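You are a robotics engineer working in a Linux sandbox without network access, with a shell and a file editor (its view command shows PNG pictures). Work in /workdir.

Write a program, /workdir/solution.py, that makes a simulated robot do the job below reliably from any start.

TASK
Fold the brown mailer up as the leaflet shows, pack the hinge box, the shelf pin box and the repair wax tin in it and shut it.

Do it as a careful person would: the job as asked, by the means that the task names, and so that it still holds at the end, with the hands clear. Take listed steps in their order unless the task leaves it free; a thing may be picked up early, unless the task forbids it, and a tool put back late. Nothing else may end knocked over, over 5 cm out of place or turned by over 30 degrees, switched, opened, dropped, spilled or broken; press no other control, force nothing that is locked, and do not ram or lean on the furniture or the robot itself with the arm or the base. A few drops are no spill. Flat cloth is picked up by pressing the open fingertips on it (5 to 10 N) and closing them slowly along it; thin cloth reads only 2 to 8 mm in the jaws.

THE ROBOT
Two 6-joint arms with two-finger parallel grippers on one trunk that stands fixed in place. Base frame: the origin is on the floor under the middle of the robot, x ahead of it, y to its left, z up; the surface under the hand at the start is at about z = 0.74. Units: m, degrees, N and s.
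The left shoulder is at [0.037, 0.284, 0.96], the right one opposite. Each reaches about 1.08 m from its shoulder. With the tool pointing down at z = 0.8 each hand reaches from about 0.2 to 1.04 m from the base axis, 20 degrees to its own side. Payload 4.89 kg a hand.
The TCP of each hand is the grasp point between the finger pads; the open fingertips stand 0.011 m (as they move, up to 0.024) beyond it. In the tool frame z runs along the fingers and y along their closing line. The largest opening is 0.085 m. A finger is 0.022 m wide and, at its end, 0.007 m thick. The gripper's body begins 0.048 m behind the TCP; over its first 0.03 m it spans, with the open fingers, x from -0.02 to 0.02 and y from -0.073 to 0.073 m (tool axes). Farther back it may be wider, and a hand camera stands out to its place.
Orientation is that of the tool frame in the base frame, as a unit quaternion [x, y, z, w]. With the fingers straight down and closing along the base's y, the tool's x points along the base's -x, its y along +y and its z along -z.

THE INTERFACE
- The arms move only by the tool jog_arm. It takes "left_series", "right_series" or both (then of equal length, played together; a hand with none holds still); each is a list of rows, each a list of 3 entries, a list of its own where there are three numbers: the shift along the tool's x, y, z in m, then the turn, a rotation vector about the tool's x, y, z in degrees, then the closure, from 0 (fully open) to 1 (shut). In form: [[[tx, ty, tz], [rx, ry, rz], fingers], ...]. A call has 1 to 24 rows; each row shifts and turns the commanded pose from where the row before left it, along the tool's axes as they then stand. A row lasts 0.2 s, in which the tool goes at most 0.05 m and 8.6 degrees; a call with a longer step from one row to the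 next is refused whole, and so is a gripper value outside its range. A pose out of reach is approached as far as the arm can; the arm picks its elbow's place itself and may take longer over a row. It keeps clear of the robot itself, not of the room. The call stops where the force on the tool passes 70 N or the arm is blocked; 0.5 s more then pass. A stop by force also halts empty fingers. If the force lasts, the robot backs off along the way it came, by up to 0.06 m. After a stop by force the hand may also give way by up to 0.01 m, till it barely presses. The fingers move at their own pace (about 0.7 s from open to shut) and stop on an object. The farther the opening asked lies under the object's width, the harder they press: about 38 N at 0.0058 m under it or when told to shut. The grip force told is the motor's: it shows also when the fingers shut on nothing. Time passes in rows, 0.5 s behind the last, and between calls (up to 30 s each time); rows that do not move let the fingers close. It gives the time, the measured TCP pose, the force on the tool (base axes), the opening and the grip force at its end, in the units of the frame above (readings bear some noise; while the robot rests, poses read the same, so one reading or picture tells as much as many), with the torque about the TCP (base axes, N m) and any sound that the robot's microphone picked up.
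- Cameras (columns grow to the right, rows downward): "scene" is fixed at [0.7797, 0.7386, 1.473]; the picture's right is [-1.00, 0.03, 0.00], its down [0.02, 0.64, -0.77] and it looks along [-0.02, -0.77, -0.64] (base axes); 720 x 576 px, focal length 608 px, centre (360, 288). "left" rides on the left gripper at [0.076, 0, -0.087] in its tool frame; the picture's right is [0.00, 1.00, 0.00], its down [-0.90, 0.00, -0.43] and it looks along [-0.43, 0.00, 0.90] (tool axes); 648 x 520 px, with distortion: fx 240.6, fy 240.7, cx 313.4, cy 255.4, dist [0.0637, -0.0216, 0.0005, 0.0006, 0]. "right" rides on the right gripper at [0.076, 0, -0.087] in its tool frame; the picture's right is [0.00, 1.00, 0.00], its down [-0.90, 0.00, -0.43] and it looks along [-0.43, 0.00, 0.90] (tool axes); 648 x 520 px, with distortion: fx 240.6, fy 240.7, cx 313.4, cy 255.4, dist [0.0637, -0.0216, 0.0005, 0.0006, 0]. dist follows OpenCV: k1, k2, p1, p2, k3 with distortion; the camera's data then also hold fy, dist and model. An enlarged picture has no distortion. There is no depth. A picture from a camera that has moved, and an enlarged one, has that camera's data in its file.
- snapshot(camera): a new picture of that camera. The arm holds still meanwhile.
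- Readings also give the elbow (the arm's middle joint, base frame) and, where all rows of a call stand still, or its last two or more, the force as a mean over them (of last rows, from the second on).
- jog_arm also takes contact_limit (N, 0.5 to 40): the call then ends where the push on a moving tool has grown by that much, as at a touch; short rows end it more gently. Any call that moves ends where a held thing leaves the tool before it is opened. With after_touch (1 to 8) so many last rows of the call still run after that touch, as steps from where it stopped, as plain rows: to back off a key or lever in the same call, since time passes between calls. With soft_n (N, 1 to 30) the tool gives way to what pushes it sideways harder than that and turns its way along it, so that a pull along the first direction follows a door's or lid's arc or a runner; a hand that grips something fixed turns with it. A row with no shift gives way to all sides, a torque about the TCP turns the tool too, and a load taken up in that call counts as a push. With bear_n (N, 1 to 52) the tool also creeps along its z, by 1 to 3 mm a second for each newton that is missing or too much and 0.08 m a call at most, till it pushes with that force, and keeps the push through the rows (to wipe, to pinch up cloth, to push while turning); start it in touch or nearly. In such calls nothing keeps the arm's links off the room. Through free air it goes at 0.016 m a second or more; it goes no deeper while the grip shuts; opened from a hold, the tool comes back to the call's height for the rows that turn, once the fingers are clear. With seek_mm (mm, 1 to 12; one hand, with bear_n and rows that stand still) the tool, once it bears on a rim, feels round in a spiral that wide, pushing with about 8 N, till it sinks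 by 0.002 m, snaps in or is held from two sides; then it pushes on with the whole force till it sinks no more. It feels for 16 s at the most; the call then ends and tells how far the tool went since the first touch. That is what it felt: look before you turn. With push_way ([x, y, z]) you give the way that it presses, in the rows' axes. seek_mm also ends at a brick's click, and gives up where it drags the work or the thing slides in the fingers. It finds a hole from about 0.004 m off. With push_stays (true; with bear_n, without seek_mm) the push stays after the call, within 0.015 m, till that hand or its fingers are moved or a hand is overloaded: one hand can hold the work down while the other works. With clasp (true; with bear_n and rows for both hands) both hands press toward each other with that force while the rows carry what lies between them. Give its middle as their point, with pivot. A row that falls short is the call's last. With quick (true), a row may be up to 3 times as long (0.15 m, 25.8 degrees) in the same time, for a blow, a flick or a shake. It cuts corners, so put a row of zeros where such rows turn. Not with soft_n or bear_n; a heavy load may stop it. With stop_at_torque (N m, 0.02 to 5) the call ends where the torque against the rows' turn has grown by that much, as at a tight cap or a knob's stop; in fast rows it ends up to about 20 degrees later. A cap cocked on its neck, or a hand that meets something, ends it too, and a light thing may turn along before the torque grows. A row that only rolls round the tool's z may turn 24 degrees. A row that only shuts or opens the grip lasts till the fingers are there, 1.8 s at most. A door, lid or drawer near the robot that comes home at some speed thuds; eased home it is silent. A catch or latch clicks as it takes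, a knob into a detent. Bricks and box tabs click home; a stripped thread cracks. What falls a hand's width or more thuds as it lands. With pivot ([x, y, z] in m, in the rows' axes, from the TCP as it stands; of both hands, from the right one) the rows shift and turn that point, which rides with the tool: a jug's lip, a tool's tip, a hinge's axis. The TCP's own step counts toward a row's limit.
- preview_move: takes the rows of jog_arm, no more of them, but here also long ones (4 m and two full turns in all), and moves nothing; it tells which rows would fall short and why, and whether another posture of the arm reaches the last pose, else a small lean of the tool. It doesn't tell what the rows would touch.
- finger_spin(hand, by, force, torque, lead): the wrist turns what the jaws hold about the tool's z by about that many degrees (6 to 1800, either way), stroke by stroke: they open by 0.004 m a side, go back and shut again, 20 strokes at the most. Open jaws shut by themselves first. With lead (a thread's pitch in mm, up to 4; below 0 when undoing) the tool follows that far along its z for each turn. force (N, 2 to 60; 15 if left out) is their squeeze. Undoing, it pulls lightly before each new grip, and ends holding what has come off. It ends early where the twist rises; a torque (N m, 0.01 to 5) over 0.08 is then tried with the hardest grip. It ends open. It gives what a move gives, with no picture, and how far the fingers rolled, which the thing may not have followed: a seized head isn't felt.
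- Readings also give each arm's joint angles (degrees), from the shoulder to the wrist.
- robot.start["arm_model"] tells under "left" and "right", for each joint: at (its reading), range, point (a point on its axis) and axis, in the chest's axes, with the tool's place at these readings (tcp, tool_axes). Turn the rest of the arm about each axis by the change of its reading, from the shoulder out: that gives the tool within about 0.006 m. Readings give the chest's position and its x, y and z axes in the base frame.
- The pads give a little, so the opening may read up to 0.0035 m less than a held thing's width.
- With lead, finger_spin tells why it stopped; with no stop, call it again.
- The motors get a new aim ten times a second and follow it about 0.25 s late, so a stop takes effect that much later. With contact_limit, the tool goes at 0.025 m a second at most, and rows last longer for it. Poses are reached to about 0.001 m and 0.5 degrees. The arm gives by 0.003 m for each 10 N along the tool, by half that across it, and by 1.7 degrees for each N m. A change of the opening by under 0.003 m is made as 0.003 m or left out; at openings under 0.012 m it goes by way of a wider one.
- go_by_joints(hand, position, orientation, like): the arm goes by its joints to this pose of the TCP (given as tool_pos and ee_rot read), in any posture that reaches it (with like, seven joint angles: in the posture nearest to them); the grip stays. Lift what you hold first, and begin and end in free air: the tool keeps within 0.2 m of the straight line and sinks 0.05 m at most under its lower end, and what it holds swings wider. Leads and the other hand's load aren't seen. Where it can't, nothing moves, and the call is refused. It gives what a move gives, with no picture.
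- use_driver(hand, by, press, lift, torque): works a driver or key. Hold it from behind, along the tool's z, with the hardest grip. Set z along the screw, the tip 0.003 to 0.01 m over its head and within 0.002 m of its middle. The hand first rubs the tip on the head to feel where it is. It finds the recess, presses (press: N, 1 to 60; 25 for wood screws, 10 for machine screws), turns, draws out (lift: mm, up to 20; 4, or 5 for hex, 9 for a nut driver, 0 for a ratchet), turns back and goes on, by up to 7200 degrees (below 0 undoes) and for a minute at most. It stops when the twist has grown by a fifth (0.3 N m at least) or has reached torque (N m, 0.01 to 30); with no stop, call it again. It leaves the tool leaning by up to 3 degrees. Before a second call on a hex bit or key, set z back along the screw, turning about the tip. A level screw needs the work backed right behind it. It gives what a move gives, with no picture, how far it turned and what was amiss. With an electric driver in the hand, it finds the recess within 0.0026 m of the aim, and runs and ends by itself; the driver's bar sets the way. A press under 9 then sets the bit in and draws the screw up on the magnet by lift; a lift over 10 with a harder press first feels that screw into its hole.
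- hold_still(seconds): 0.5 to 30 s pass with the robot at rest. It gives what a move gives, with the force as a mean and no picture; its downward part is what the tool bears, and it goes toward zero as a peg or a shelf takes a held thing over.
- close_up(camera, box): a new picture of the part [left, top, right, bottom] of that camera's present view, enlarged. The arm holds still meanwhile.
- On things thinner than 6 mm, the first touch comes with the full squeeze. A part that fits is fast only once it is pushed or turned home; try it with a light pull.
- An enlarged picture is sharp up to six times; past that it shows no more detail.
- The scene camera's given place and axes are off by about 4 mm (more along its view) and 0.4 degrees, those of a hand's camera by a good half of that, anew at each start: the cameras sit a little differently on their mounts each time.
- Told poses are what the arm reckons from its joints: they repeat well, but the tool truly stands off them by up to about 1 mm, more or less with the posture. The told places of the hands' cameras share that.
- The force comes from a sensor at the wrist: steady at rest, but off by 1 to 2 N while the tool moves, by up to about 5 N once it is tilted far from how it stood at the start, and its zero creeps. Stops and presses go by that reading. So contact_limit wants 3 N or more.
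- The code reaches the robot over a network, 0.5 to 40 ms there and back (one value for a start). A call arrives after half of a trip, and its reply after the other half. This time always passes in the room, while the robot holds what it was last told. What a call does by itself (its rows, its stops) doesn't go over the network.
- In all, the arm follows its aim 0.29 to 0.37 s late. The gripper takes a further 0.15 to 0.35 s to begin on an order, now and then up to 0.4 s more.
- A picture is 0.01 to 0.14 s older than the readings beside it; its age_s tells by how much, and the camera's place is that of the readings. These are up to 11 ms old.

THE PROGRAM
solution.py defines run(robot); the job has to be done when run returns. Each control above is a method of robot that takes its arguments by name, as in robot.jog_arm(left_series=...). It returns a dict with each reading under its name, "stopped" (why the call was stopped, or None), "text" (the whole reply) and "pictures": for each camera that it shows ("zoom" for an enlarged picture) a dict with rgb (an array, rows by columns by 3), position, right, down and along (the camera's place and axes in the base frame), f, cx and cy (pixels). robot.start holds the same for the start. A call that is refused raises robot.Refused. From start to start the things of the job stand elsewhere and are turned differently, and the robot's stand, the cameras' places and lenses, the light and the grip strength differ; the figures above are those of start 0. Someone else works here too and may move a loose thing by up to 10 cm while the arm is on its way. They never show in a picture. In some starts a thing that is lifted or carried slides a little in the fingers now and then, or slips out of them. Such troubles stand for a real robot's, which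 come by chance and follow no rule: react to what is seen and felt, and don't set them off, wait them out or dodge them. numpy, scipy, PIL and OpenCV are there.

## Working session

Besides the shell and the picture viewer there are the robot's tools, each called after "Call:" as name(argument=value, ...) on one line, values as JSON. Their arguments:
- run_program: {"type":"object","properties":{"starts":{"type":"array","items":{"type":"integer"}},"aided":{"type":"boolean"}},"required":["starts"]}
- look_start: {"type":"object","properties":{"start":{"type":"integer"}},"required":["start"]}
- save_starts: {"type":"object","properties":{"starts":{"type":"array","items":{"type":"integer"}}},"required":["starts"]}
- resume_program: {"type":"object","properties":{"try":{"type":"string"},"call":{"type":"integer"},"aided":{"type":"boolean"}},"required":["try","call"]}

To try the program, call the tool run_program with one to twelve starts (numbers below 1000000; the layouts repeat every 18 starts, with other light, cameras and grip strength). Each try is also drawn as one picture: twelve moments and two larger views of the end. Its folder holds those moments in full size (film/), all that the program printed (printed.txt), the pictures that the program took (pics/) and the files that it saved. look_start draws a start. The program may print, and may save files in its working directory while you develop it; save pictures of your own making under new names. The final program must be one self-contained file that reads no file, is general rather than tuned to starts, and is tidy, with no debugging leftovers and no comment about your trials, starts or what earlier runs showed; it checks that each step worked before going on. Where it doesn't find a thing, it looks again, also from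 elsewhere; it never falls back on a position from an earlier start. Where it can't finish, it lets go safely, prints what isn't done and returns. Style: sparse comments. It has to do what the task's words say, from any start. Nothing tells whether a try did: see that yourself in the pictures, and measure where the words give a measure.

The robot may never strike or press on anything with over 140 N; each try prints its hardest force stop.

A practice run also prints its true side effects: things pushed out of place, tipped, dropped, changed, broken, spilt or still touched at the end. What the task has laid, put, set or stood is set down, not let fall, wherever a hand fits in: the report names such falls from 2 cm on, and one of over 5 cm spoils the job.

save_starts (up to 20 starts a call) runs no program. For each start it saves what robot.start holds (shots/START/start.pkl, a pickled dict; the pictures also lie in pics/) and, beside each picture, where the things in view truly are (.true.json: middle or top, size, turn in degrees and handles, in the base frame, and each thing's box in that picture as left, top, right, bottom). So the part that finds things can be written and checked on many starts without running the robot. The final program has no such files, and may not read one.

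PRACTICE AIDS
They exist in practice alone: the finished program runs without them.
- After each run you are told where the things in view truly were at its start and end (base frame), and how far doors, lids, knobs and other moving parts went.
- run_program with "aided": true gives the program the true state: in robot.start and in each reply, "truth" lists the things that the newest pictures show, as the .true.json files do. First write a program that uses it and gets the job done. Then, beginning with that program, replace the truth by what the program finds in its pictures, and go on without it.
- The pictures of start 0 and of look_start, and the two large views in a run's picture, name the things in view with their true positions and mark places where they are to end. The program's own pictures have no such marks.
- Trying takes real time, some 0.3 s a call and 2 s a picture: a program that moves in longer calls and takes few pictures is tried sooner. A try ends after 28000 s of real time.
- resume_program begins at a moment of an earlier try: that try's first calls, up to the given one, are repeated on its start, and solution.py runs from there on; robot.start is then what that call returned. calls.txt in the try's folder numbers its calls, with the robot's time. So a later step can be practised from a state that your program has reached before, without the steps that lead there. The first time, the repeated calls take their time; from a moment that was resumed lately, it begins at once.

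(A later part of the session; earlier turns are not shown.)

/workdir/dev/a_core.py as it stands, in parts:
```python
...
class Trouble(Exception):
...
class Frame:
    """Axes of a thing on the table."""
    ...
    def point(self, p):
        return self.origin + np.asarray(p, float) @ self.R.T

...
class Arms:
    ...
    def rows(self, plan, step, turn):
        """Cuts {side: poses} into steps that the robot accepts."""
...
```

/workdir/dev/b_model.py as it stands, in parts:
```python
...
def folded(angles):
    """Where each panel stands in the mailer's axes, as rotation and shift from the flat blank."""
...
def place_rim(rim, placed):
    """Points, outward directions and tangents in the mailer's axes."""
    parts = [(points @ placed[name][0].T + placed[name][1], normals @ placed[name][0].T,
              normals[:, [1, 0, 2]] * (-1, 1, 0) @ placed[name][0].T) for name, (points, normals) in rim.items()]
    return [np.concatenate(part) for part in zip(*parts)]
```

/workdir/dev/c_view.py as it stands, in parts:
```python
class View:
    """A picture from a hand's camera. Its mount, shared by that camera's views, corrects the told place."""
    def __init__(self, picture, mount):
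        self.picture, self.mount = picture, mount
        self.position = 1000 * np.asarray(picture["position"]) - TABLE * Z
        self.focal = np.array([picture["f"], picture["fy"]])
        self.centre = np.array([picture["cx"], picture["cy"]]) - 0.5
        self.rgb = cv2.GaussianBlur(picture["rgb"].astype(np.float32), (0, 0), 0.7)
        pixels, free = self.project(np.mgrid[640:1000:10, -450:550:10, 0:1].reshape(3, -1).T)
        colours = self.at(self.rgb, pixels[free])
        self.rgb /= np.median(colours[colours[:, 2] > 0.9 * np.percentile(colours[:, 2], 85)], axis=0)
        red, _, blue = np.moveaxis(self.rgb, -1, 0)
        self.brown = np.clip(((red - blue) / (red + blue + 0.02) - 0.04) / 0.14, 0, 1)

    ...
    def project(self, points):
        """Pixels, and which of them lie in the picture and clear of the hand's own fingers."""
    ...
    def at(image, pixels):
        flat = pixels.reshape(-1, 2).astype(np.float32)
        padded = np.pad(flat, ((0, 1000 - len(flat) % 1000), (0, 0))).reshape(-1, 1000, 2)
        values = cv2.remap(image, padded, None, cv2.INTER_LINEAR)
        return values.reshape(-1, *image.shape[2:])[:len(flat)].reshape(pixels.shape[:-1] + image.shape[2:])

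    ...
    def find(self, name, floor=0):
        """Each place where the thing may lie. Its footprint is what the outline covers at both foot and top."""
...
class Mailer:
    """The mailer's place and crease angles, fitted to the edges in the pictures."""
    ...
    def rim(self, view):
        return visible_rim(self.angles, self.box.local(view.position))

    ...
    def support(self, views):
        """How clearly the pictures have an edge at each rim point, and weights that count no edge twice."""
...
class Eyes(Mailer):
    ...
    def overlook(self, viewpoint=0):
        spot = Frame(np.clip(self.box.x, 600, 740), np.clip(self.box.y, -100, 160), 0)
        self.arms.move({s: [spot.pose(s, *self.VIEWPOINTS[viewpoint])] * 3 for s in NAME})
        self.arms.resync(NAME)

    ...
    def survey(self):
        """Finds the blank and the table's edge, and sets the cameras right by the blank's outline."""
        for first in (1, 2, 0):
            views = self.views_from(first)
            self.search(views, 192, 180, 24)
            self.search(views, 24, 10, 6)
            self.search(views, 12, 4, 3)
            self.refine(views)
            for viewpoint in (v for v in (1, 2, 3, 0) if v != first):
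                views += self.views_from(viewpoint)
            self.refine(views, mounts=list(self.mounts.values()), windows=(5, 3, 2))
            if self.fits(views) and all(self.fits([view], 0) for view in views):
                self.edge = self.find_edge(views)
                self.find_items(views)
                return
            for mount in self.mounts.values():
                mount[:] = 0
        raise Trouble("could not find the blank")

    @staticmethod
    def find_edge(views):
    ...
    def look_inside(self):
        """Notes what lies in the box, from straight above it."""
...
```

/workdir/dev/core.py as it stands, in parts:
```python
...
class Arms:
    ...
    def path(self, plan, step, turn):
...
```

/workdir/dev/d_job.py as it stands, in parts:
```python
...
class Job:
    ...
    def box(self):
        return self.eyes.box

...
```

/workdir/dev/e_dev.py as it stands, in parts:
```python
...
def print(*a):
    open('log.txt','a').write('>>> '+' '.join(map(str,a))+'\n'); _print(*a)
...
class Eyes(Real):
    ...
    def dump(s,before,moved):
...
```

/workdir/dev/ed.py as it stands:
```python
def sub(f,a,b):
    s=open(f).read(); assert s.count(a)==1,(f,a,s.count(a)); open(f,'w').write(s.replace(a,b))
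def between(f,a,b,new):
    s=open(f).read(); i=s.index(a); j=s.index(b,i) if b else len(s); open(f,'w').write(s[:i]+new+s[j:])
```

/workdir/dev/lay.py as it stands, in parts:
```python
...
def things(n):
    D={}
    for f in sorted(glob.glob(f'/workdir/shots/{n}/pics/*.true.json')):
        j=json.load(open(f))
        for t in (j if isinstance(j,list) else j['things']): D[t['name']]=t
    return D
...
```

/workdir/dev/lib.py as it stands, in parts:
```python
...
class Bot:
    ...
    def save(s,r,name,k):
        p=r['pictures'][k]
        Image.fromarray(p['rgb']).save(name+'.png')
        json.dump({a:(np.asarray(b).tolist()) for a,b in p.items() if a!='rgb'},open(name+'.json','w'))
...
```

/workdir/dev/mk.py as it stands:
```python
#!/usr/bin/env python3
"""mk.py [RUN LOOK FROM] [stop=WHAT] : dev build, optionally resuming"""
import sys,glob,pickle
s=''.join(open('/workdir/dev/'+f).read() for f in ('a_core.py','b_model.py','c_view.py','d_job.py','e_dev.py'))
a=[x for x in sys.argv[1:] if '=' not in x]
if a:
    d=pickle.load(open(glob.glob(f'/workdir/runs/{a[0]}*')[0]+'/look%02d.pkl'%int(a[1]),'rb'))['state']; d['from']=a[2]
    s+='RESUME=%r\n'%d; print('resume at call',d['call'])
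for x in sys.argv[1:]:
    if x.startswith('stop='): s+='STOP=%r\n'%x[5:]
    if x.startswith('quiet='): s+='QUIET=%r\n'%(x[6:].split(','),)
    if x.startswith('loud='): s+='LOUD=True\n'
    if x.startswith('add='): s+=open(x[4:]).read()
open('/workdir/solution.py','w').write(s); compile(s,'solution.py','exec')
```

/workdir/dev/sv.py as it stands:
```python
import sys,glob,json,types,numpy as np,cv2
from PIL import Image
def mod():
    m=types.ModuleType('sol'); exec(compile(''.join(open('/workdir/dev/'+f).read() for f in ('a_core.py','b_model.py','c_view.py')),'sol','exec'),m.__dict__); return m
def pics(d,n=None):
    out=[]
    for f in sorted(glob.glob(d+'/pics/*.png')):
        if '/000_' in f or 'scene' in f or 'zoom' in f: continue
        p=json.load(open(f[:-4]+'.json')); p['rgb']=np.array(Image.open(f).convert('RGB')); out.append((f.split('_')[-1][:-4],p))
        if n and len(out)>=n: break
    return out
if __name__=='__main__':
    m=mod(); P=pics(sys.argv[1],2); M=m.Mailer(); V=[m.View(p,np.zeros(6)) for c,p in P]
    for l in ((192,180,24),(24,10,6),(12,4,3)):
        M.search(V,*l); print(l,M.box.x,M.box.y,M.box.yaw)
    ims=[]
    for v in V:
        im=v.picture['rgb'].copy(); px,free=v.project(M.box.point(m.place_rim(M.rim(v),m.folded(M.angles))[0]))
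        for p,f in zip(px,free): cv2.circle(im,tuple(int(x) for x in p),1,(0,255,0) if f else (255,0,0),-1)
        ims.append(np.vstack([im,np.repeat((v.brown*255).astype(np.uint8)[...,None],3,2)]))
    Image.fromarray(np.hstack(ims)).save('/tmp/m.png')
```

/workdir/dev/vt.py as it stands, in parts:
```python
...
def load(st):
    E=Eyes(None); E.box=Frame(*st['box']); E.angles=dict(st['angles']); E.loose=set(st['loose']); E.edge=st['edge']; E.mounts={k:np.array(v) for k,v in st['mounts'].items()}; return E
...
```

View /tmp/m.png

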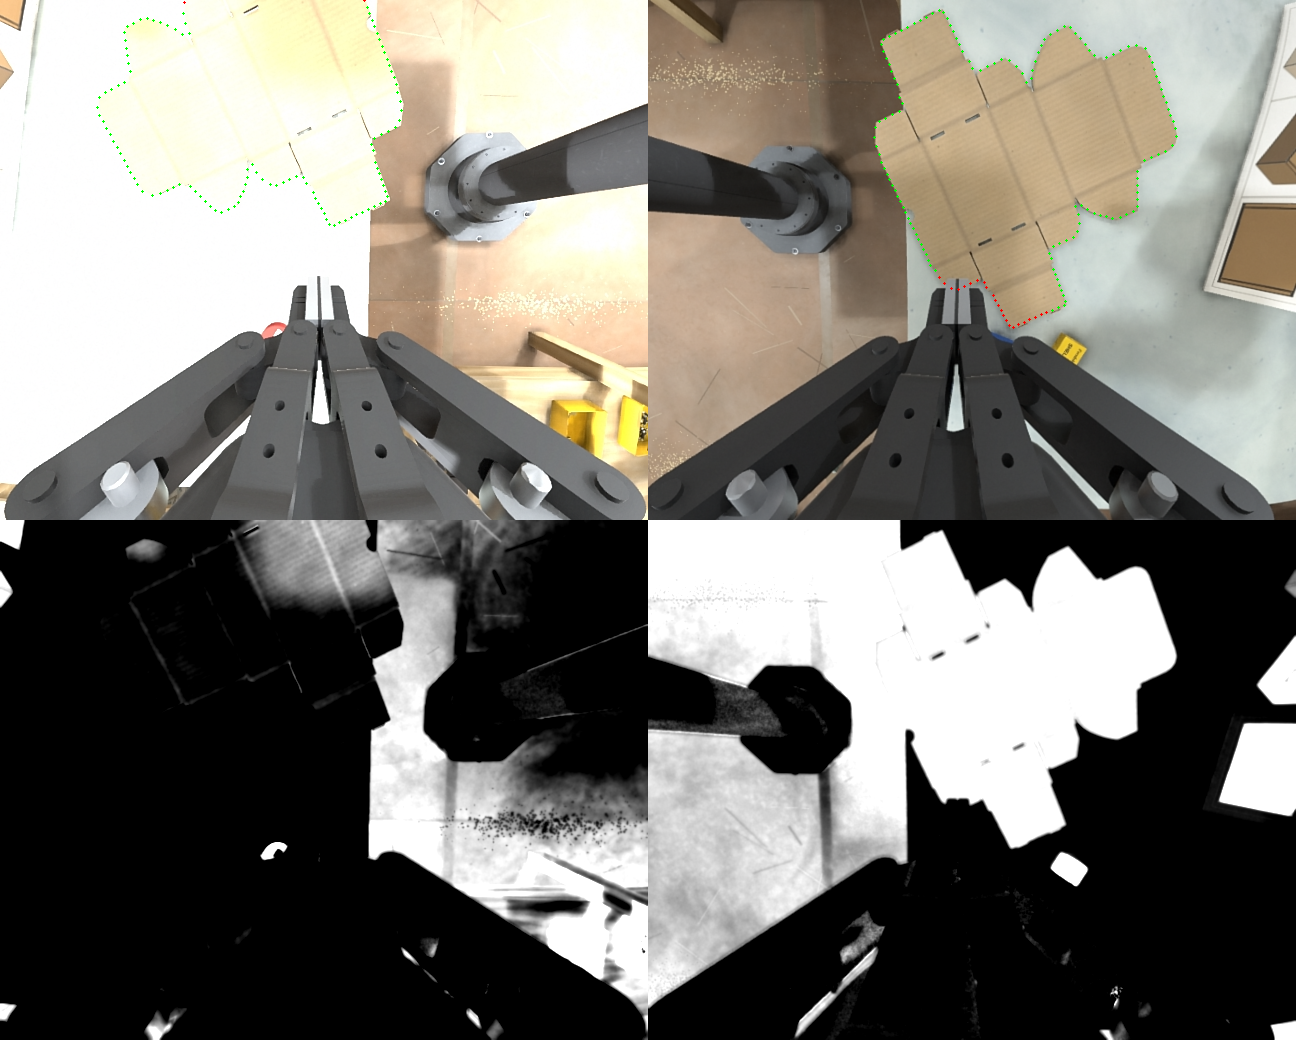

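```bash
cd /workdir/dev; python3 - <<'E'
import sv,numpy as np,glob
from PIL import Image
P=sv.pics('/workdir/runs/048_start506')
L=[p['rgb'][::2,::2] for c,p in P if c=='left']; R=[p['rgb'][::2,::2] for c,p in P if c=='right']
Image.fromarray(np.vstack([np.hstack(L),np.hstack(R)])).save('/tmp/m.png')
for d in sorted(glob.glob('/workdir/runs/04[238]_start*')):
    o=[]
    for cam in ('left','right'):
        fs=sorted(glob.glob(d+f'/pics/*_{cam}.png')); a=[]
        for f in fs:
            im=np.array(Image.open(f).convert('RGB'))[:270:4,::4]; a.append(((im.min(2)>=250).mean(),np.median(im.max(2))))
        a=np.array(a); o.append('%s n%d sat[first %.2f med %.2f max %.2f #>.05: %d] lum %d-%d'%(cam[0],len(a),a[0,0],np.median(a[:,0]),a[:,0].max(),(a[:,0]>.05).sum(),a[:,1].min(),a[:,1].max()))
    print(d[-12:],*o)
E
```

```text
s/042_start0 l n26 sat[first 0.00 med 0.00 max 0.00 #>.05: 0] lum 87-162 r n35 sat[first 0.00 med 0.00 max 0.00 #>.05: 0] lum 85-168
/042_start16 l n30 sat[first 0.00 med 0.00 max 0.00 #>.05: 0] lum 107-199 r n30 sat[first 0.00 med 0.00 max 0.01 #>.05: 0] lum 106-207
s/042_start3 l n29 sat[first 0.00 med 0.00 max 0.00 #>.05: 0] lum 89-161 r n29 sat[first 0.00 med 0.00 max 0.00 #>.05: 0] lum 84-152
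s/042_start5 l n29 sat[first 0.00 med 0.00 max 0.00 #>.05: 0] lum 67-137 r n29 sat[first 0.00 med 0.00 max 0.00 #>.05: 0] lum 77-140
s/042_start6 l n28 sat[first 0.00 med 0.00 max 0.02 #>.05: 0] lum 110-195 r n28 sat[first 0.00 med 0.00 max 0.00 #>.05: 0] lum 106-190
s/042_start9 l n28 sat[first 0.00 med 0.00 max 0.00 #>.05: 0] lum 98-161 r n28 sat[first 0.00 med 0.00 max 0.00 #>.05: 0] lum 95-163
s/043_start1 l n28 sat[first 0.00 med 0.00 max 0.00 #>.05: 0] lum 79-158 r n28 sat[first 0.00 med 0.00 max 0.00 #>.05: 0] lum 80-146
/043_start10 l n30 sat[first 0.00 med 0.00 max 0.00 #>.05: 0] lum 94-175 r n30 sat[first 0.00 med 0.00 max 0.00 #>.05: 0] lum 88-176
/043_start12 l n26 sat[first 0.00 med 0.00 max 0.00 #>.05: 0] lum 81-155 r n32 sat[first 0.00 med 0.00 max 0.00 #>.05: 0] lum 83-154
/043_start13 l n26 sat[first 0.00 med 0.00 max 0.00 #>.05: 0] lum 99-205 r n32 sat[first 0.00 med 0.00 max 0.00 #>.05: 0] lum 101-183
/043_start15 l n28 sat[first 0.02 med 0.00 max 0.02 #>.05: 0] lum 121-215 r n28 sat[first 0.00 med 0.00 max 0.00 #>.05: 0] lum 93-166
/043_start17 l n30 sat[first 0.00 med 0.00 max 0.00 #>.05: 0] lum 97-148 r n30 sat[first 0.00 med 0.00 max 0.00 #>.05: 0] lum 100-189
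s/043_start2 l n25 sat[first 0.00 med 0.00 max 0.00 #>.05: 0] lum 81-165 r n31 sat[first 0.00 med 0.00 max 0.00 #>.05: 0] lum 84-169
s/043_start4 l n30 sat[first 0.00 med 0.00 max 0.00 #>.05: 0] lum 71-147 r n31 sat[first 0.00 med 0.00 max 0.00 #>.05: 0] lum 84-163
s/043_start7 l n28 sat[first 0.00 med 0.00 max 0.00 #>.05: 0] lum 88-162 r n28 sat[first 0.00 med 0.00 max 0.00 #>.05: 0] lum 97-150
048_start500 l n25 sat[first 0.00 med 0.00 max 0.00 #>.05: 0] lum 86-155 r n31 sat[first 0.00 med 0.00 max 0.00 #>.05: 0] lum 91-137
048_start501 l n28 sat[first 0.00 med 0.00 max 0.00 #>.05: 0] lum 91-164 r n28 sat[first 0.00 med 0.00 max 0.00 #>.05: 0] lum 97-180
048_start502 l n36 sat[first 0.00 med 0.00 max 0.00 #>.05: 0] lum 76-161 r n38 sat[first 0.00 med 0.00 max 0.00 #>.05: 0] lum 82-155
048_start503 l n31 sat[first 0.00 med 0.00 max 0.00 #>.05: 0] lum 81-142 r n33 sat[first 0.00 med 0.00 max 0.00 #>.05: 0] lum 96-151
048_start504 l n27 sat[first 0.00 med 0.00 max 0.00 #>.05: 0] lum 83-163 r n39 sat[first 0.00 med 0.00 max 0.00 #>.05: 0] lum 88-176
048_start505 l n32 sat[first 0.00 med 0.00 max 0.00 #>.05: 0] lum 117-212 r n34 sat[first 0.00 med 0.00 max 0.00 #>.05: 0] lum 81-141
048_start506 l n7 sat[first 0.15 med 0.27 max 0.42 #>.05: 7] lum 207-255 r n7 sat[first 0.00 med 0.00 max 0.00 #>.05: 0] lum 127-181
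048_start507 l n29 sat[first 0.00 med 0.00 max 0.00 #>.05: 0] lum 77-164 r n29 sat[first 0.00 med 0.00 max 0.00 #>.05: 0] lum 88-155
048_start508 l n28 sat[first 0.00 med 0.00 max 0.00 #>.05: 0] lum 89-159 r n28 sat[first 0.00 med 0.00 max 0.00 #>.05: 0] lum 84-151
048_start509 l n31 sat[first 0.00 med 0.00 max 0.00 #>.05: 0] lum 126-197 r n31 sat[first 0.00 med 0.00 max 0.01 #>.05: 0] lum 117-181
048_start510 l n33 sat[first 0.00 med 0.00 max 0.00 #>.05: 0] lum 85-141 r n35 sat[first 0.00 med 0.00 max 0.00 #>.05: 0] lum 84-144
048_start511 l n28 sat[first 0.00 med 0.00 max 0.00 #>.05: 0] lum 93-146 r n28 sat[first 0.00 med 0.00 max 0.00 #>.05: 0] lum 106-153
```

View /tmp/m.png

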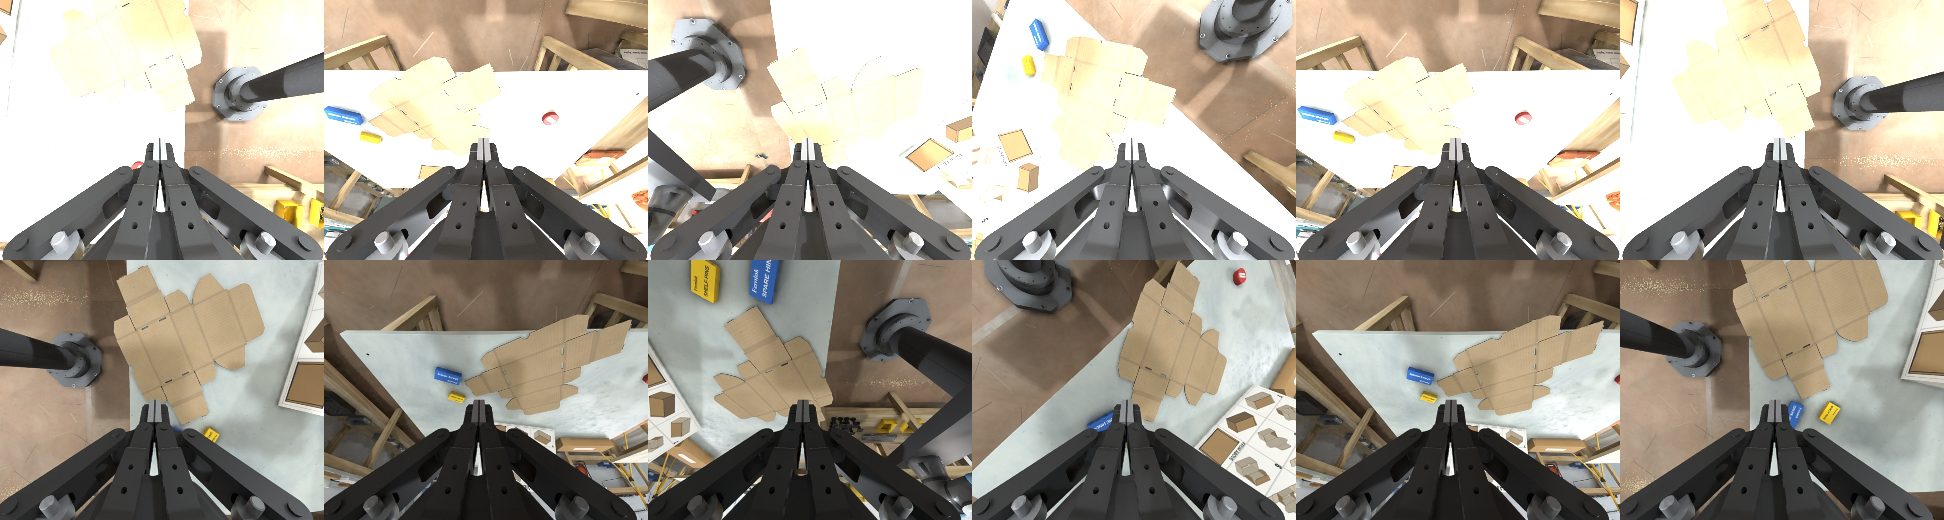

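Call:
save_starts(starts=[600,601,602,603,604,605,606,607,608,609,610,611,612,613,614,615,616,617,618,619])

```text
shots/600: start.pkl, pics/000_scene.true.json, pics/000_right.true.json, pics/000_left.true.json
shots/601: start.pkl, pics/000_scene.true.json, pics/000_right.true.json, pics/000_left.true.json
shots/602: start.pkl, pics/000_scene.true.json, pics/000_right.true.json, pics/000_left.true.json
shots/603: start.pkl, pics/000_scene.true.json, pics/000_right.true.json, pics/000_left.true.json
shots/604: start.pkl, pics/000_scene.true.json, pics/000_right.true.json, pics/000_left.true.json
shots/605: start.pkl, pics/000_scene.true.json, pics/000_right.true.json, pics/000_left.true.json
shots/606: start.pkl, pics/000_scene.true.json, pics/000_right.true.json, pics/000_left.true.json
shots/607: start.pkl, pics/000_scene.true.json, pics/000_right.true.json, pics/000_left.true.json
shots/608: start.pkl, pics/000_scene.true.json, pics/000_right.true.json, pics/000_left.true.json
shots/609: start.pkl, pics/000_scene.true.json, pics/000_right.true.json, pics/000_left.true.json
shots/610: start.pkl, pics/000_scene.true.json, pics/000_right.true.json, pics/000_left.true.json
shots/611: start.pkl, pics/000_scene.true.json, pics/000_right.true.json, pics/000_left.true.json
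shots/612: start.pkl, pics/000_scene.true.json, pics/000_right.true.json, pics/000_left.true.json
shots/613: start.pkl, pics/000_scene.true.json, pics/000_right.true.json, pics/000_left.true.json
shots/614: start.pkl, pics/000_scene.true.json, pics/000_right.true.json, pics/000_left.true.json
shots/615: start.pkl, pics/000_scene.true.json, pics/000_right.true.json, pics/000_left.true.json
shots/616: start.pkl, pics/000_scene.true.json, pics/000_right.true.json, pics/000_left.true.json
shots/617: start.pkl, pics/000_scene.true.json, pics/000_right.true.json, pics/000_left.true.json
shots/618: start.pkl, pics/000_scene.true.json, pics/000_right.true.json, pics/000_left.true.json
shots/619: start.pkl, pics/000_scene.true.json, pics/000_right.true.json, pics/000_left.true.json
```

Call:
save_starts(starts=[620,621,622,623,624,625,626,627,628,629,630,631,632,633,634,635,636,637,638,639])

```text
shots/620: start.pkl, pics/000_scene.true.json, pics/000_right.true.json, pics/000_left.true.json
shots/621: start.pkl, pics/000_scene.true.json, pics/000_right.true.json, pics/000_left.true.json
shots/622: start.pkl, pics/000_scene.true.json, pics/000_right.true.json, pics/000_left.true.json
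shots/623: start.pkl, pics/000_scene.true.json, pics/000_right.true.json, pics/000_left.true.json
shots/624: start.pkl, pics/000_scene.true.json, pics/000_right.true.json, pics/000_left.true.json
shots/625: start.pkl, pics/000_scene.true.json, pics/000_right.true.json, pics/000_left.true.json
shots/626: start.pkl, pics/000_scene.true.json, pics/000_right.true.json, pics/000_left.true.json
shots/627: start.pkl, pics/000_scene.true.json, pics/000_right.true.json, pics/000_left.true.json
shots/628: start.pkl, pics/000_scene.true.json, pics/000_right.true.json, pics/000_left.true.json
shots/629: start.pkl, pics/000_scene.true.json, pics/000_right.true.json, pics/000_left.true.json
shots/630: start.pkl, pics/000_scene.true.json, pics/000_right.true.json, pics/000_left.true.json
shots/631: start.pkl, pics/000_scene.true.json, pics/000_right.true.json, pics/000_left.true.json
shots/632: start.pkl, pics/000_scene.true.json, pics/000_right.true.json, pics/000_left.true.json
shots/633: start.pkl, pics/000_scene.true.json, pics/000_right.true.json, pics/000_left.true.json
shots/634: start.pkl, pics/000_scene.true.json, pics/000_right.true.json, pics/000_left.true.json
shots/635: start.pkl, pics/000_scene.true.json, pics/000_right.true.json, pics/000_left.true.json
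shots/636: start.pkl, pics/000_scene.true.json, pics/000_right.true.json, pics/000_left.true.json
shots/637: start.pkl, pics/000_scene.true.json, pics/000_right.true.json, pics/000_left.true.json
shots/638: start.pkl, pics/000_scene.true.json, pics/000_right.true.json, pics/000_left.true.json
shots/639: start.pkl, pics/000_scene.true.json, pics/000_right.true.json, pics/000_left.true.json
```

Call:
save_starts(starts=[640,641,642,643,644,645,646,647,648,649,650,651,652,653,654,655,656,657,658,659])

```text
shots/640: start.pkl, pics/000_scene.true.json, pics/000_right.true.json, pics/000_left.true.json
shots/641: start.pkl, pics/000_scene.true.json, pics/000_right.true.json, pics/000_left.true.json
shots/642: start.pkl, pics/000_scene.true.json, pics/000_right.true.json, pics/000_left.true.json
shots/643: start.pkl, pics/000_scene.true.json, pics/000_right.true.json, pics/000_left.true.json
shots/644: start.pkl, pics/000_scene.true.json, pics/000_right.true.json, pics/000_left.true.json
shots/645: start.pkl, pics/000_scene.true.json, pics/000_right.true.json, pics/000_left.true.json
shots/646: start.pkl, pics/000_scene.true.json, pics/000_right.true.json, pics/000_left.true.json
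shots/647: start.pkl, pics/000_scene.true.json, pics/000_right.true.json, pics/000_left.true.json
shots/648: start.pkl, pics/000_scene.true.json, pics/000_right.true.json, pics/000_left.true.json
shots/649: start.pkl, pics/000_scene.true.json, pics/000_right.true.json, pics/000_left.true.json
shots/650: start.pkl, pics/000_scene.true.json, pics/000_right.true.json, pics/000_left.true.json
shots/651: start.pkl, pics/000_scene.true.json, pics/000_right.true.json, pics/000_left.true.json
shots/652: start.pkl, pics/000_scene.true.json, pics/000_right.true.json, pics/000_left.true.json
shots/653: start.pkl, pics/000_scene.true.json, pics/000_right.true.json, pics/000_left.true.json
shots/654: start.pkl, pics/000_scene.true.json, pics/000_right.true.json, pics/000_left.true.json
shots/655: start.pkl, pics/000_scene.true.json, pics/000_right.true.json, pics/000_left.true.json
shots/656: start.pkl, pics/000_scene.true.json, pics/000_right.true.json, pics/000_left.true.json
shots/657: start.pkl, pics/000_scene.true.json, pics/000_right.true.json, pics/000_left.true.json
shots/658: start.pkl, pics/000_scene.true.json, pics/000_right.true.json, pics/000_left.true.json
shots/659: start.pkl, pics/000_scene.true.json, pics/000_right.true.json, pics/000_left.true.json
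```

Call:
save_starts(starts=[660,661,662,663,664,665,666,667,668,669,670,671,672,673,674,675,676,677,678,679])

```text
shots/660: start.pkl, pics/000_scene.true.json, pics/000_right.true.json, pics/000_left.true.json
shots/661: start.pkl, pics/000_scene.true.json, pics/000_right.true.json, pics/000_left.true.json
shots/662: start.pkl, pics/000_scene.true.json, pics/000_right.true.json, pics/000_left.true.json
shots/663: start.pkl, pics/000_scene.true.json, pics/000_right.true.json, pics/000_left.true.json
shots/664: start.pkl, pics/000_scene.true.json, pics/000_right.true.json, pics/000_left.true.json
shots/665: start.pkl, pics/000_scene.true.json, pics/000_right.true.json, pics/000_left.true.json
shots/666: start.pkl, pics/000_scene.true.json, pics/000_right.true.json, pics/000_left.true.json
shots/667: start.pkl, pics/000_scene.true.json, pics/000_right.true.json, pics/000_left.true.json
shots/668: start.pkl, pics/000_scene.true.json, pics/000_right.true.json, pics/000_left.true.json
shots/669: start.pkl, pics/000_scene.true.json, pics/000_right.true.json, pics/000_left.true.json
shots/670: start.pkl, pics/000_scene.true.json, pics/000_right.true.json, pics/000_left.true.json
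shots/671: start.pkl, pics/000_scene.true.json, pics/000_right.true.json, pics/000_left.true.json
shots/672: start.pkl, pics/000_scene.true.json, pics/000_right.true.json, pics/000_left.true.json
shots/673: start.pkl, pics/000_scene.true.json, pics/000_right.true.json, pics/000_left.true.json
shots/674: start.pkl, pics/000_scene.true.json, pics/000_right.true.json, pics/000_left.true.json
shots/675: start.pkl, pics/000_scene.true.json, pics/000_right.true.json, pics/000_left.true.json
shots/676: start.pkl, pics/000_scene.true.json, pics/000_right.true.json, pics/000_left.true.json
shots/677: start.pkl, pics/000_scene.true.json, pics/000_right.true.json, pics/000_left.true.json
shots/678: start.pkl, pics/000_scene.true.json, pics/000_right.true.json, pics/000_left.true.json
shots/679: start.pkl, pics/000_scene.true.json, pics/000_right.true.json, pics/000_left.true.json
```

Call:
save_starts(starts=[680,681,682,683,684,685,686,687,688,689,690,691,692,693,694,695,696,697,698,699])

```text
shots/680: start.pkl, pics/000_scene.true.json, pics/000_right.true.json, pics/000_left.true.json
shots/681: start.pkl, pics/000_scene.true.json, pics/000_right.true.json, pics/000_left.true.json
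shots/682: start.pkl, pics/000_scene.true.json, pics/000_right.true.json, pics/000_left.true.json
shots/683: start.pkl, pics/000_scene.true.json, pics/000_right.true.json, pics/000_left.true.json
shots/684: start.pkl, pics/000_scene.true.json, pics/000_right.true.json, pics/000_left.true.json
shots/685: start.pkl, pics/000_scene.true.json, pics/000_right.true.json, pics/000_left.true.json
shots/686: start.pkl, pics/000_scene.true.json, pics/000_right.true.json, pics/000_left.true.json
shots/687: start.pkl, pics/000_scene.true.json, pics/000_right.true.json, pics/000_left.true.json
shots/688: start.pkl, pics/000_scene.true.json, pics/000_right.true.json, pics/000_left.true.json
shots/689: start.pkl, pics/000_scene.true.json, pics/000_right.true.json, pics/000_left.true.json
shots/690: start.pkl, pics/000_scene.true.json, pics/000_right.true.json, pics/000_left.true.json
shots/691: start.pkl, pics/000_scene.true.json, pics/000_right.true.json, pics/000_left.true.json
shots/692: start.pkl, pics/000_scene.true.json, pics/000_right.true.json, pics/000_left.true.json
shots/693: start.pkl, pics/000_scene.true.json, pics/000_right.true.json, pics/000_left.true.json
shots/694: start.pkl, pics/000_scene.true.json, pics/000_right.true.json, pics/000_left.true.json
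shots/695: start.pkl, pics/000_scene.true.json, pics/000_right.true.json, pics/000_left.true.json
shots/696: start.pkl, pics/000_scene.true.json, pics/000_right.true.json, pics/000_left.true.json
shots/697: start.pkl, pics/000_scene.true.json, pics/000_right.true.json, pics/000_left.true.json
shots/698: start.pkl, pics/000_scene.true.json, pics/000_right.true.json, pics/000_left.true.json
shots/699: start.pkl, pics/000_scene.true.json, pics/000_right.true.json, pics/000_left.true.json
```

```bash
cd /workdir/dev; cat > ex.py <<'E'
import sv,glob,pickle,numpy as np,cv2,json,os
from PIL import Image
m=sv.mod(); rows=[]
for d in sorted(glob.glob('/workdir/shots/*'))+['/workdir/runs/048_start506']:
    for cam in ('left','right','scene'):
        f=d+f'/pics/000_{cam}.png'
        if not os.path.exists(f): continue
        im=np.array(Image.open(f).convert('RGB')); p=json.load(open(f[:-4]+'.json')); p['rgb']=im
        if cam=='scene': c=im[250:560:6,150:420:6].reshape(-1,3).astype(float)
        else:
            v=m.View(p,np.zeros(6)); px,free=v.project(np.mgrid[640:1000:10,-450:550:10,0:1].reshape(3,-1).T); c=v.at(im.astype(np.float32),px[free])
        if len(c)<10: continue
        t=np.median(c[c[:,2]>0.9*np.percentile(c[:,2],85)],axis=0); g=im.astype(np.float32).mean(2)
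        noise=np.median(np.abs(g-cv2.blur(g,(3,3))))
        rows.append((d.split('/')[-1],cam,*t,(im.min(2)>=250).mean(),noise,np.percentile(np.abs(cv2.Laplacian(g,cv2.CV_32F)),99.5),len(c)))
pickle.dump(rows,open('/tmp/ex.pkl','wb'))
for cams in (('left','right'),('scene',)):
    H=[r for r in rows if r[1] in cams]; a=np.array([r[2:] for r in H]); np.set_printoptions(precision=2,suppress=True,linewidth=200)
    print(cams,len(H)); q=[0,2,5,25,50,75,90,95,98,100]
    print('green',np.percentile(a[:,1],q)); print('r/b',np.percentile(a[:,0]/a[:,2],q)); print('noise',np.percentile(a[:,4],q)); print('sharp',np.percentile(a[:,5]/a[:,1],q))
    o=np.argsort(-a[:,1]-100*a[:,3]); print('bright',[(H[i][0][-3:],H[i][1][0],int(a[i,1]),round(float(a[i,3]),2)) for i in o[:14]]); print('dark',[(H[i][0][-3:],H[i][1][0],int(a[i,1])) for i in o[-6:]])
E
python3 ex.py
```

```text
('left', 'right') 238
green [124.78 141.12 148.2  166.23 180.3  199.1  211.24 225.68 230.26 254.94]
r/b [0.7  0.83 0.86 0.94 0.98 1.02 1.07 1.08 1.11 1.25]
noise [0.37 0.43 0.44 0.52 0.7  0.99 1.2  1.3  1.33 1.41]
sharp [0.13 0.14 0.15 0.22 0.31 0.41 0.52 0.57 0.62 0.67]
bright [('506', 'l', 254, 0.22), ('699', 'r', 254, 0.03), ('15', 'l', 249, 0.04), ('506', 'r', 243, 0.01), ('16', 'r', 233, 0.0), ('643', 'r', 229, 0.0), ('607', 'r', 227, 0.01), ('660', 'r', 227, 0.01), ('614', 'r', 228, 0.0), ('679', 'l', 227, 0.0), ('663', 'r', 227, 0.0), ('664', 'r', 226, 0.0), ('676', 'r', 225, 0.0), ('648', 'r', 225, 0.0)]
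dark [('620', 'l', 141), ('658', 'r', 138), ('5', 'r', 138), ('662', 'l', 137), ('5', 'l', 127), ('656', 'l', 124)]
('scene',) 119
green [115.   123.36 130.9  148.5  161.   177.5  192.2  199.2  206.28 216.  ]
r/b [0.63 0.78 0.87 0.93 0.98 1.03 1.06 1.09 1.1  1.11]
noise [0.48 0.52 0.55 0.7  0.93 1.15 1.37 1.49 1.52 1.63]
sharp [0.52 0.54 0.6  0.74 1.05 1.46 1.7  1.88 1.97 2.01]
bright [('613', 's', 216, 0.06), ('15', 's', 214, 0.0), ('671', 's', 207, 0.04), ('641', 's', 205, 0.01), ('648', 's', 202, 0.0), ('699', 's', 201, 0.0), ('14', 's', 199, 0.0), ('663', 's', 197, 0.0), ('694', 's', 196, 0.01), ('607', 's', 195, 0.01), ('649', 's', 196, 0.0), ('623', 's', 193, 0.02), ('6', 's', 192, 0.02), ('685', 's', 192, 0.0)]
dark [('7', 's', 130), ('636', 's', 128), ('653', 's', 124), ('604', 's', 123), ('631', 's', 116), ('696', 's', 115)]
```

```bash
cd /workdir/dev; python3 - <<'E'
import sv,numpy as np,pickle
from PIL import Image
np.set_printoptions(precision=2,suppress=True,linewidth=200)
m=sv.mod(); P=sv.pics('/workdir/runs/048_start506',8); M=m.Mailer(); M.box=m.Frame(747.5,-51.7,25)
ims=[]
for c,p in P:
    v=m.View(p,np.zeros(6)); pts,out,tan=m.place_rim(M.rim(v),m.folded(M.angles))
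    a,f=v.project(M.box.point(pts-8*out)); b,g=v.project(M.box.point(pts+8*out)); im=p['rgb'].astype(np.float32)
    A,B=v.at(im,a[f&g]),v.at(im,b[f&g]); s=M.support([v])[0]
    print(c,len(s),'sup %.2f'%s.mean(),'blank',np.percentile(A,[10,50,90],axis=0).round().tolist(),'table',np.percentile(B,[50,90],axis=0).round().tolist())
    if c=='left': ims.append(np.clip(255-(255-im[:300])*3,0,255).astype(np.uint8))
Image.fromarray(np.vstack([np.hstack(ims[:2]),np.hstack(ims[2:])])).save('/tmp/m.png')
rows=[r for r in pickle.load(open('/tmp/ex.pkl','rb')) if r[1]!='scene']; a=np.array([r[2:] for r in rows])
for name,k in (('r/b',a[:,0]/a[:,2]),('g/rb',a[:,1]/np.sqrt(a[:,0]*a[:,2])),('sharp',a[:,5]/a[:,1]),('noise',a[:,4]/a[:,1]*100)):
    o=np.argsort(k); print(name,[(rows[i][0][-3:],rows[i][1][0],round(float(k[i]),2)) for i in [*o[:4],*o[-4:]]])
E
```

```text
left 114 sup 0.18 blank [[254.0, 254.0, 204.0], [255.0, 255.0, 240.0], [255.0, 255.0, 248.0]] table [[255.0, 255.0, 255.0], [255.0, 255.0, 255.0]]
right 139 sup 0.85 blank [[168.0, 147.0, 113.0], [193.0, 170.0, 135.0], [201.0, 177.0, 142.0]] table [[195.0, 205.0, 202.0], [210.0, 219.0, 214.0]]
left 135 sup 0.49 blank [[251.0, 230.0, 182.0], [255.0, 254.0, 221.0], [255.0, 255.0, 229.0]] table [[255.0, 255.0, 254.0], [255.0, 255.0, 255.0]]
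right 153 sup 0.97 blank [[147.0, 128.0, 100.0], [172.0, 153.0, 121.0], [178.0, 161.0, 132.0]] table [[170.0, 179.0, 175.0], [205.0, 214.0, 211.0]]
left 119 sup 0.24 blank [[254.0, 254.0, 230.0], [255.0, 255.0, 239.0], [255.0, 255.0, 250.0]] table [[255.0, 255.0, 255.0], [255.0, 255.0, 255.0]]
right 108 sup 0.90 blank [[144.0, 126.0, 96.0], [176.0, 155.0, 123.0], [182.0, 160.0, 127.0]] table [[177.0, 187.0, 183.0], [210.0, 218.0, 216.0]]
left 136 sup 0.38 blank [[253.0, 239.0, 186.0], [255.0, 254.0, 228.0], [255.0, 255.0, 235.0]] table [[255.0, 255.0, 254.0], [255.0, 255.0, 255.0]]
right 142 sup 0.95 blank [[161.0, 141.0, 108.0], [185.0, 163.0, 129.0], [191.0, 170.0, 137.0]] table [[193.0, 204.0, 199.0], [223.0, 232.0, 228.0]]
r/b [('17', 'r', 0.7), ('664', 'l', 0.81), ('647', 'r', 0.82), ('646', 'r', 0.82), ('655', 'l', 1.12), ('678', 'r', 1.15), ('637', 'l', 1.15), ('610', 'r', 1.25)]
g/rb [('624', 'r', 0.99), ('506', 'l', 1.0), ('699', 'r', 1.0), ('623', 'r', 1.02), ('622', 'l', 1.08), ('630', 'r', 1.09), ('699', 'l', 1.1), ('17', 'r', 1.11)]
sharp [('0', 'r', 0.13), ('668', 'r', 0.13), ('621', 'r', 0.14), ('651', 'l', 0.14), ('657', 'r', 0.65), ('615', 'r', 0.65), ('619', 'r', 0.65), ('656', 'l', 0.67)]
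noise [('506', 'l', 0.17), ('15', 'l', 0.18), ('506', 'r', 0.18), ('668', 'r', 0.2), ('675', 'r', 0.78), ('11', 'r', 0.78), ('677', 'r', 0.85), ('637', 'l', 0.93)]
```

View /tmp/m.png

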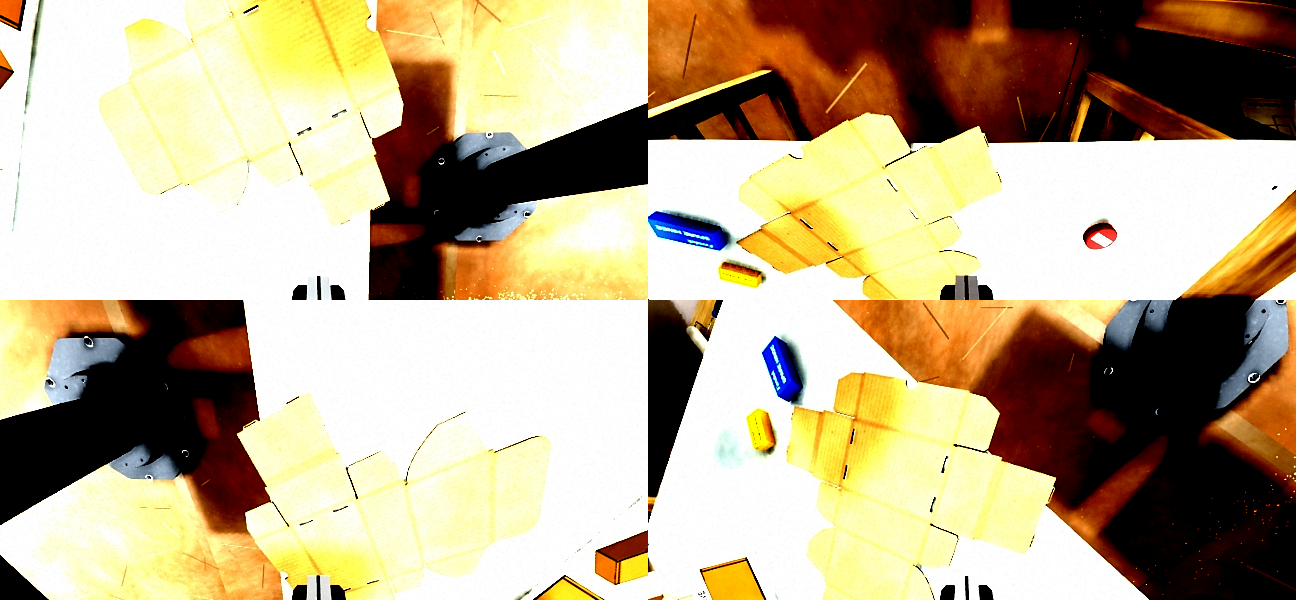

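```bash
cd /workdir/dev; cat vt.py | head -40; python3 - <<'E'
from ed import *
sub('c_view.py','''        self.rgb = cv2.GaussianBlur(picture["rgb"].astype(np.float32), (0, 0), 0.7)
        pixels, free = self.project(np.mgrid[640:1000:10, -450:550:10, 0:1].reshape(3, -1).T)
        colours = self.at(self.rgb, pixels[free])
        self.rgb /= np.median(colours[colours[:, 2] > 0.9 * np.percentile(colours[:, 2], 85)], axis=0)
''','''        self.rgb = rgb = picture["rgb"].astype(np.float32)
        pixels, free = self.project(np.mgrid[640:1000:10, -450:550:10, 0:1].reshape(3, -1).T)
        colours = self.at(rgb, pixels[free])
        white = np.median(colours[colours[:, 2] > 0.9 * np.percentile(colours[:, 2], 85)], axis=0)
        if white.min() > 235:  # overexposed: what is burnt out is brighter than it reads
            rgb += 5 * np.maximum(rgb - 240, 0)
        self.rgb = cv2.GaussianBlur(rgb / white, (0, 0), 0.7)
''')
sub('c_view.py','''        for first in (1, 2, 0):
''','''        for first in (1, 2, 0):
''')
sub('c_view.py','''            for viewpoint in (v for v in (1, 2, 3, 0) if v != first):
                views += self.views_from(viewpoint)
''','''            for later in (1, 2, 3):
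                views += self.views_from((first + later) % 4)
''')
sub('c_view.py','''                self.find_items(views)
                if self.filling:
                    self.look_inside()
                return
''','''                self.find_items(views)
                if viewpoint:
                    self.overlook()
                if self.filling:
                    self.look_inside()
                return
''')
E
cat > sv2.py <<'E'
import sv,sys,numpy as np,glob,lay
np.set_printoptions(precision=2,suppress=True,linewidth=200)
m=sv.mod()
def survey(d,tf=lambda c,im:im):
    P=sv.pics(d,8); n=int(d.split('start')[-1])%18; D=lay.things(n); b=D['brown mailer']
    class E(m.Eyes):
        def views_from(s,v):
            if not P: raise m.Trouble('second round')
            return [m.View({**p,'rgb':tf(c,p['rgb'])},s.mounts[1 if c=='left' else -1]) for c,p in (P.pop(0),P.pop(0))]
        def find_items(s,V):
            s.V=V; return super().find_items(V)
    e=E(None)
    try: e.survey()
    except m.Trouble as t: print(d[-12:],'FAIL',t); return
    o=''
    for k in m.ITEMS:
        if k in D: t=np.array(D[k]['centre'][:2])*1000; o+=' %s[%s]'%(k[:3],' '.join('%.0f|%.0f'%(np.linalg.norm(i.origin[:2]-t),i.misfit) for v in e.V[::2] for i in sorted(v.find(k),key=lambda i:i.misfit)[:1] if np.linalg.norm(i.origin[:2]-t)<30))
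    print(d[-12:],np.r_[e.box.x-b['centre'][0]*1000,e.box.y-b['centre'][1]*1000,e.box.yaw-((b['yaw']+270)%360-180)].round(1),'edge',e.edge,'sup',np.array([e.support([v])[0].mean() for v in e.V[::2]]),o)
def gain(g,cams=('left',)): return lambda c,im: np.clip(im*g,0,255).astype(np.uint8) if c in cams else im
if __name__=='__main__':
    for d in ('048_start506','043_start15','048_start505','043_start2'): survey('/workdir/runs/'+d)
    for g in (1.3,1.5,1.7,1.9): survey('/workdir/runs/048_start508',gain(g))
    survey('/workdir/runs/048_start506',gain(1.25,('right',)))
E
python3 sv2.py
```

```text
import time,sys
for f in ('a_core.py','b_model.py','c_view.py'): exec(open('/workdir/dev/'+f).read())
from lk import *
np.set_printoptions(precision=1,suppress=True,linewidth=200,legacy='1.25')
def load(st):
    E=Eyes(None); E.box=Frame(*st['box']); E.angles=dict(st['angles']); E.loose=set(st['loose']); E.edge=st['edge']; E.mounts={k:np.array(v) for k,v in st['mounts'].items()}; return E
def views(E,l): return [View(p,E.mounts[LEFT if c=='left' else RIGHT]) for c,p in l['pics']]
def overlay(M,view,sc=2,rim=True,items=False,centre=None):
    im=cv2.resize(view.picture['rgb'],None,fx=sc,fy=sc,interpolation=cv2.INTER_CUBIC)
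    p,_,t=place_rim(M.rim(view),folded(M.angles)); px,n,free=view.rim_pixels(M.box,p,t); s=view.edges(px,n,np.linspace(-1,1,3)).max(1)
    if rim:
      for q,k in zip(px[free],s[free]): cv2.circle(im,tuple(np.round(((q+.5)*sc-.5)*16).astype(int)),16,(0,255,0) if k>.07 else (255,0,0),-1,cv2.LINE_AA,4)
    if items:
      for nm in ITEMS:
        for o in view.outlines(nm): cv2.polylines(im,[((o+.5)*sc).astype(np.int32)],True,(0,255,255))
    c=view.project(M.box.point((0,0,50)) if centre is None else centre)[0]
    c=np.clip((c*sc-(324,260)).astype(int),0,(648*sc-648,520*sc-520))
    return im[c[1]:c[1]+520,c[0]:c[0]+648]
def fr(b): return np.array([b.x,b.y,b.yaw])
def sh(n): return {'front':'F','back':'B','lid':'lid','tuck':'T'}.get(n) or n[0].upper()+''.join(w[0] for w in n.split()[1:])
if __name__=='__main__':
    # vt.py RUN look.view[:scale] ...
    ims=[]; run=None
    for a in sys.argv[1:]:
        if '.' not in a: run=a; L=looks(a); continue
        a,_,sc=a.partition(':'); i,k=map(int,a.split('.')); E=load(L[i]['state']); ims.append((run+' '+a,overlay(E,views(E,L[i])[k],int(sc or 2),items=True)))
    sheet(ims)
048_start506 [-1.3  0.9 -0.2] edge 634.0 sup [0.83 0.98 0.88 0.98]  hin[4|8 3|1] rep[16|36 13|32] she[2|1 1|1]
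/043_start15 [-1.5 -0.5 -0.2] edge 585.0 sup [0.88 0.96 0.92 0.9 ]  hin[12|26] rep[1|6 18|13 6|13] she[2|5 2|3]
048_start505 [-0.9 -0.   0.1] edge 586.0 sup [0.93 0.97 0.97 0.98]  hin[23|40] rep[0|4 5|11] she[2|1 2|1]
s/043_start2 [ 0.5  1.5 -0.2] edge 636.0 sup [0.97 0.99 0.98 0.98]  hin[3|12 2|1] rep[18|21 2|6] she[2|3 23|33 2|2]
048_start508 [-1.  -0.3  0.5] edge 634.5 sup [0.95 0.97 0.9  0.97]  hin[17|25 1|1] rep[1|5] she[1|2 1|3]
048_start508 [-1.  -0.3  0.5] edge 634.5 sup [0.95 0.97 0.92 0.97]  hin[17|25 1|1] rep[1|5] she[1|2 1|3]
048_start508 [-0.9 -0.3  0.5] edge 635.0 sup [0.97 1.   0.97 1.  ]  hin[18|25 1|1] rep[1|6] she[2|3 1|2]
048_start508 [-1.  -0.4  0.5] edge 634.5 sup [1.   0.99 0.92 0.98]  hin[17|25 0|2] rep[1|6] she[2|2 1|2]
048_start506 [-1.3  0.9 -0.2] edge 634.0 sup [0.83 0.98 0.88 0.98]  hin[4|9 3|1] rep[16|36 13|32] she[2|1 1|1]
```

```bash
cd /workdir/dev; python3 smoke.py retry 2 2>&1 | tail -8; ./mk.py
```

```text
--- 2
  shoved hinge box by [ 12. -12.   0.]
  shoved repair wax tin by [12. 12.  0.]
  shoved shelf pin box by [12.  1.  0.]
Not all four tabs were heard to click.
The mailer is folded, packed and shut.
```

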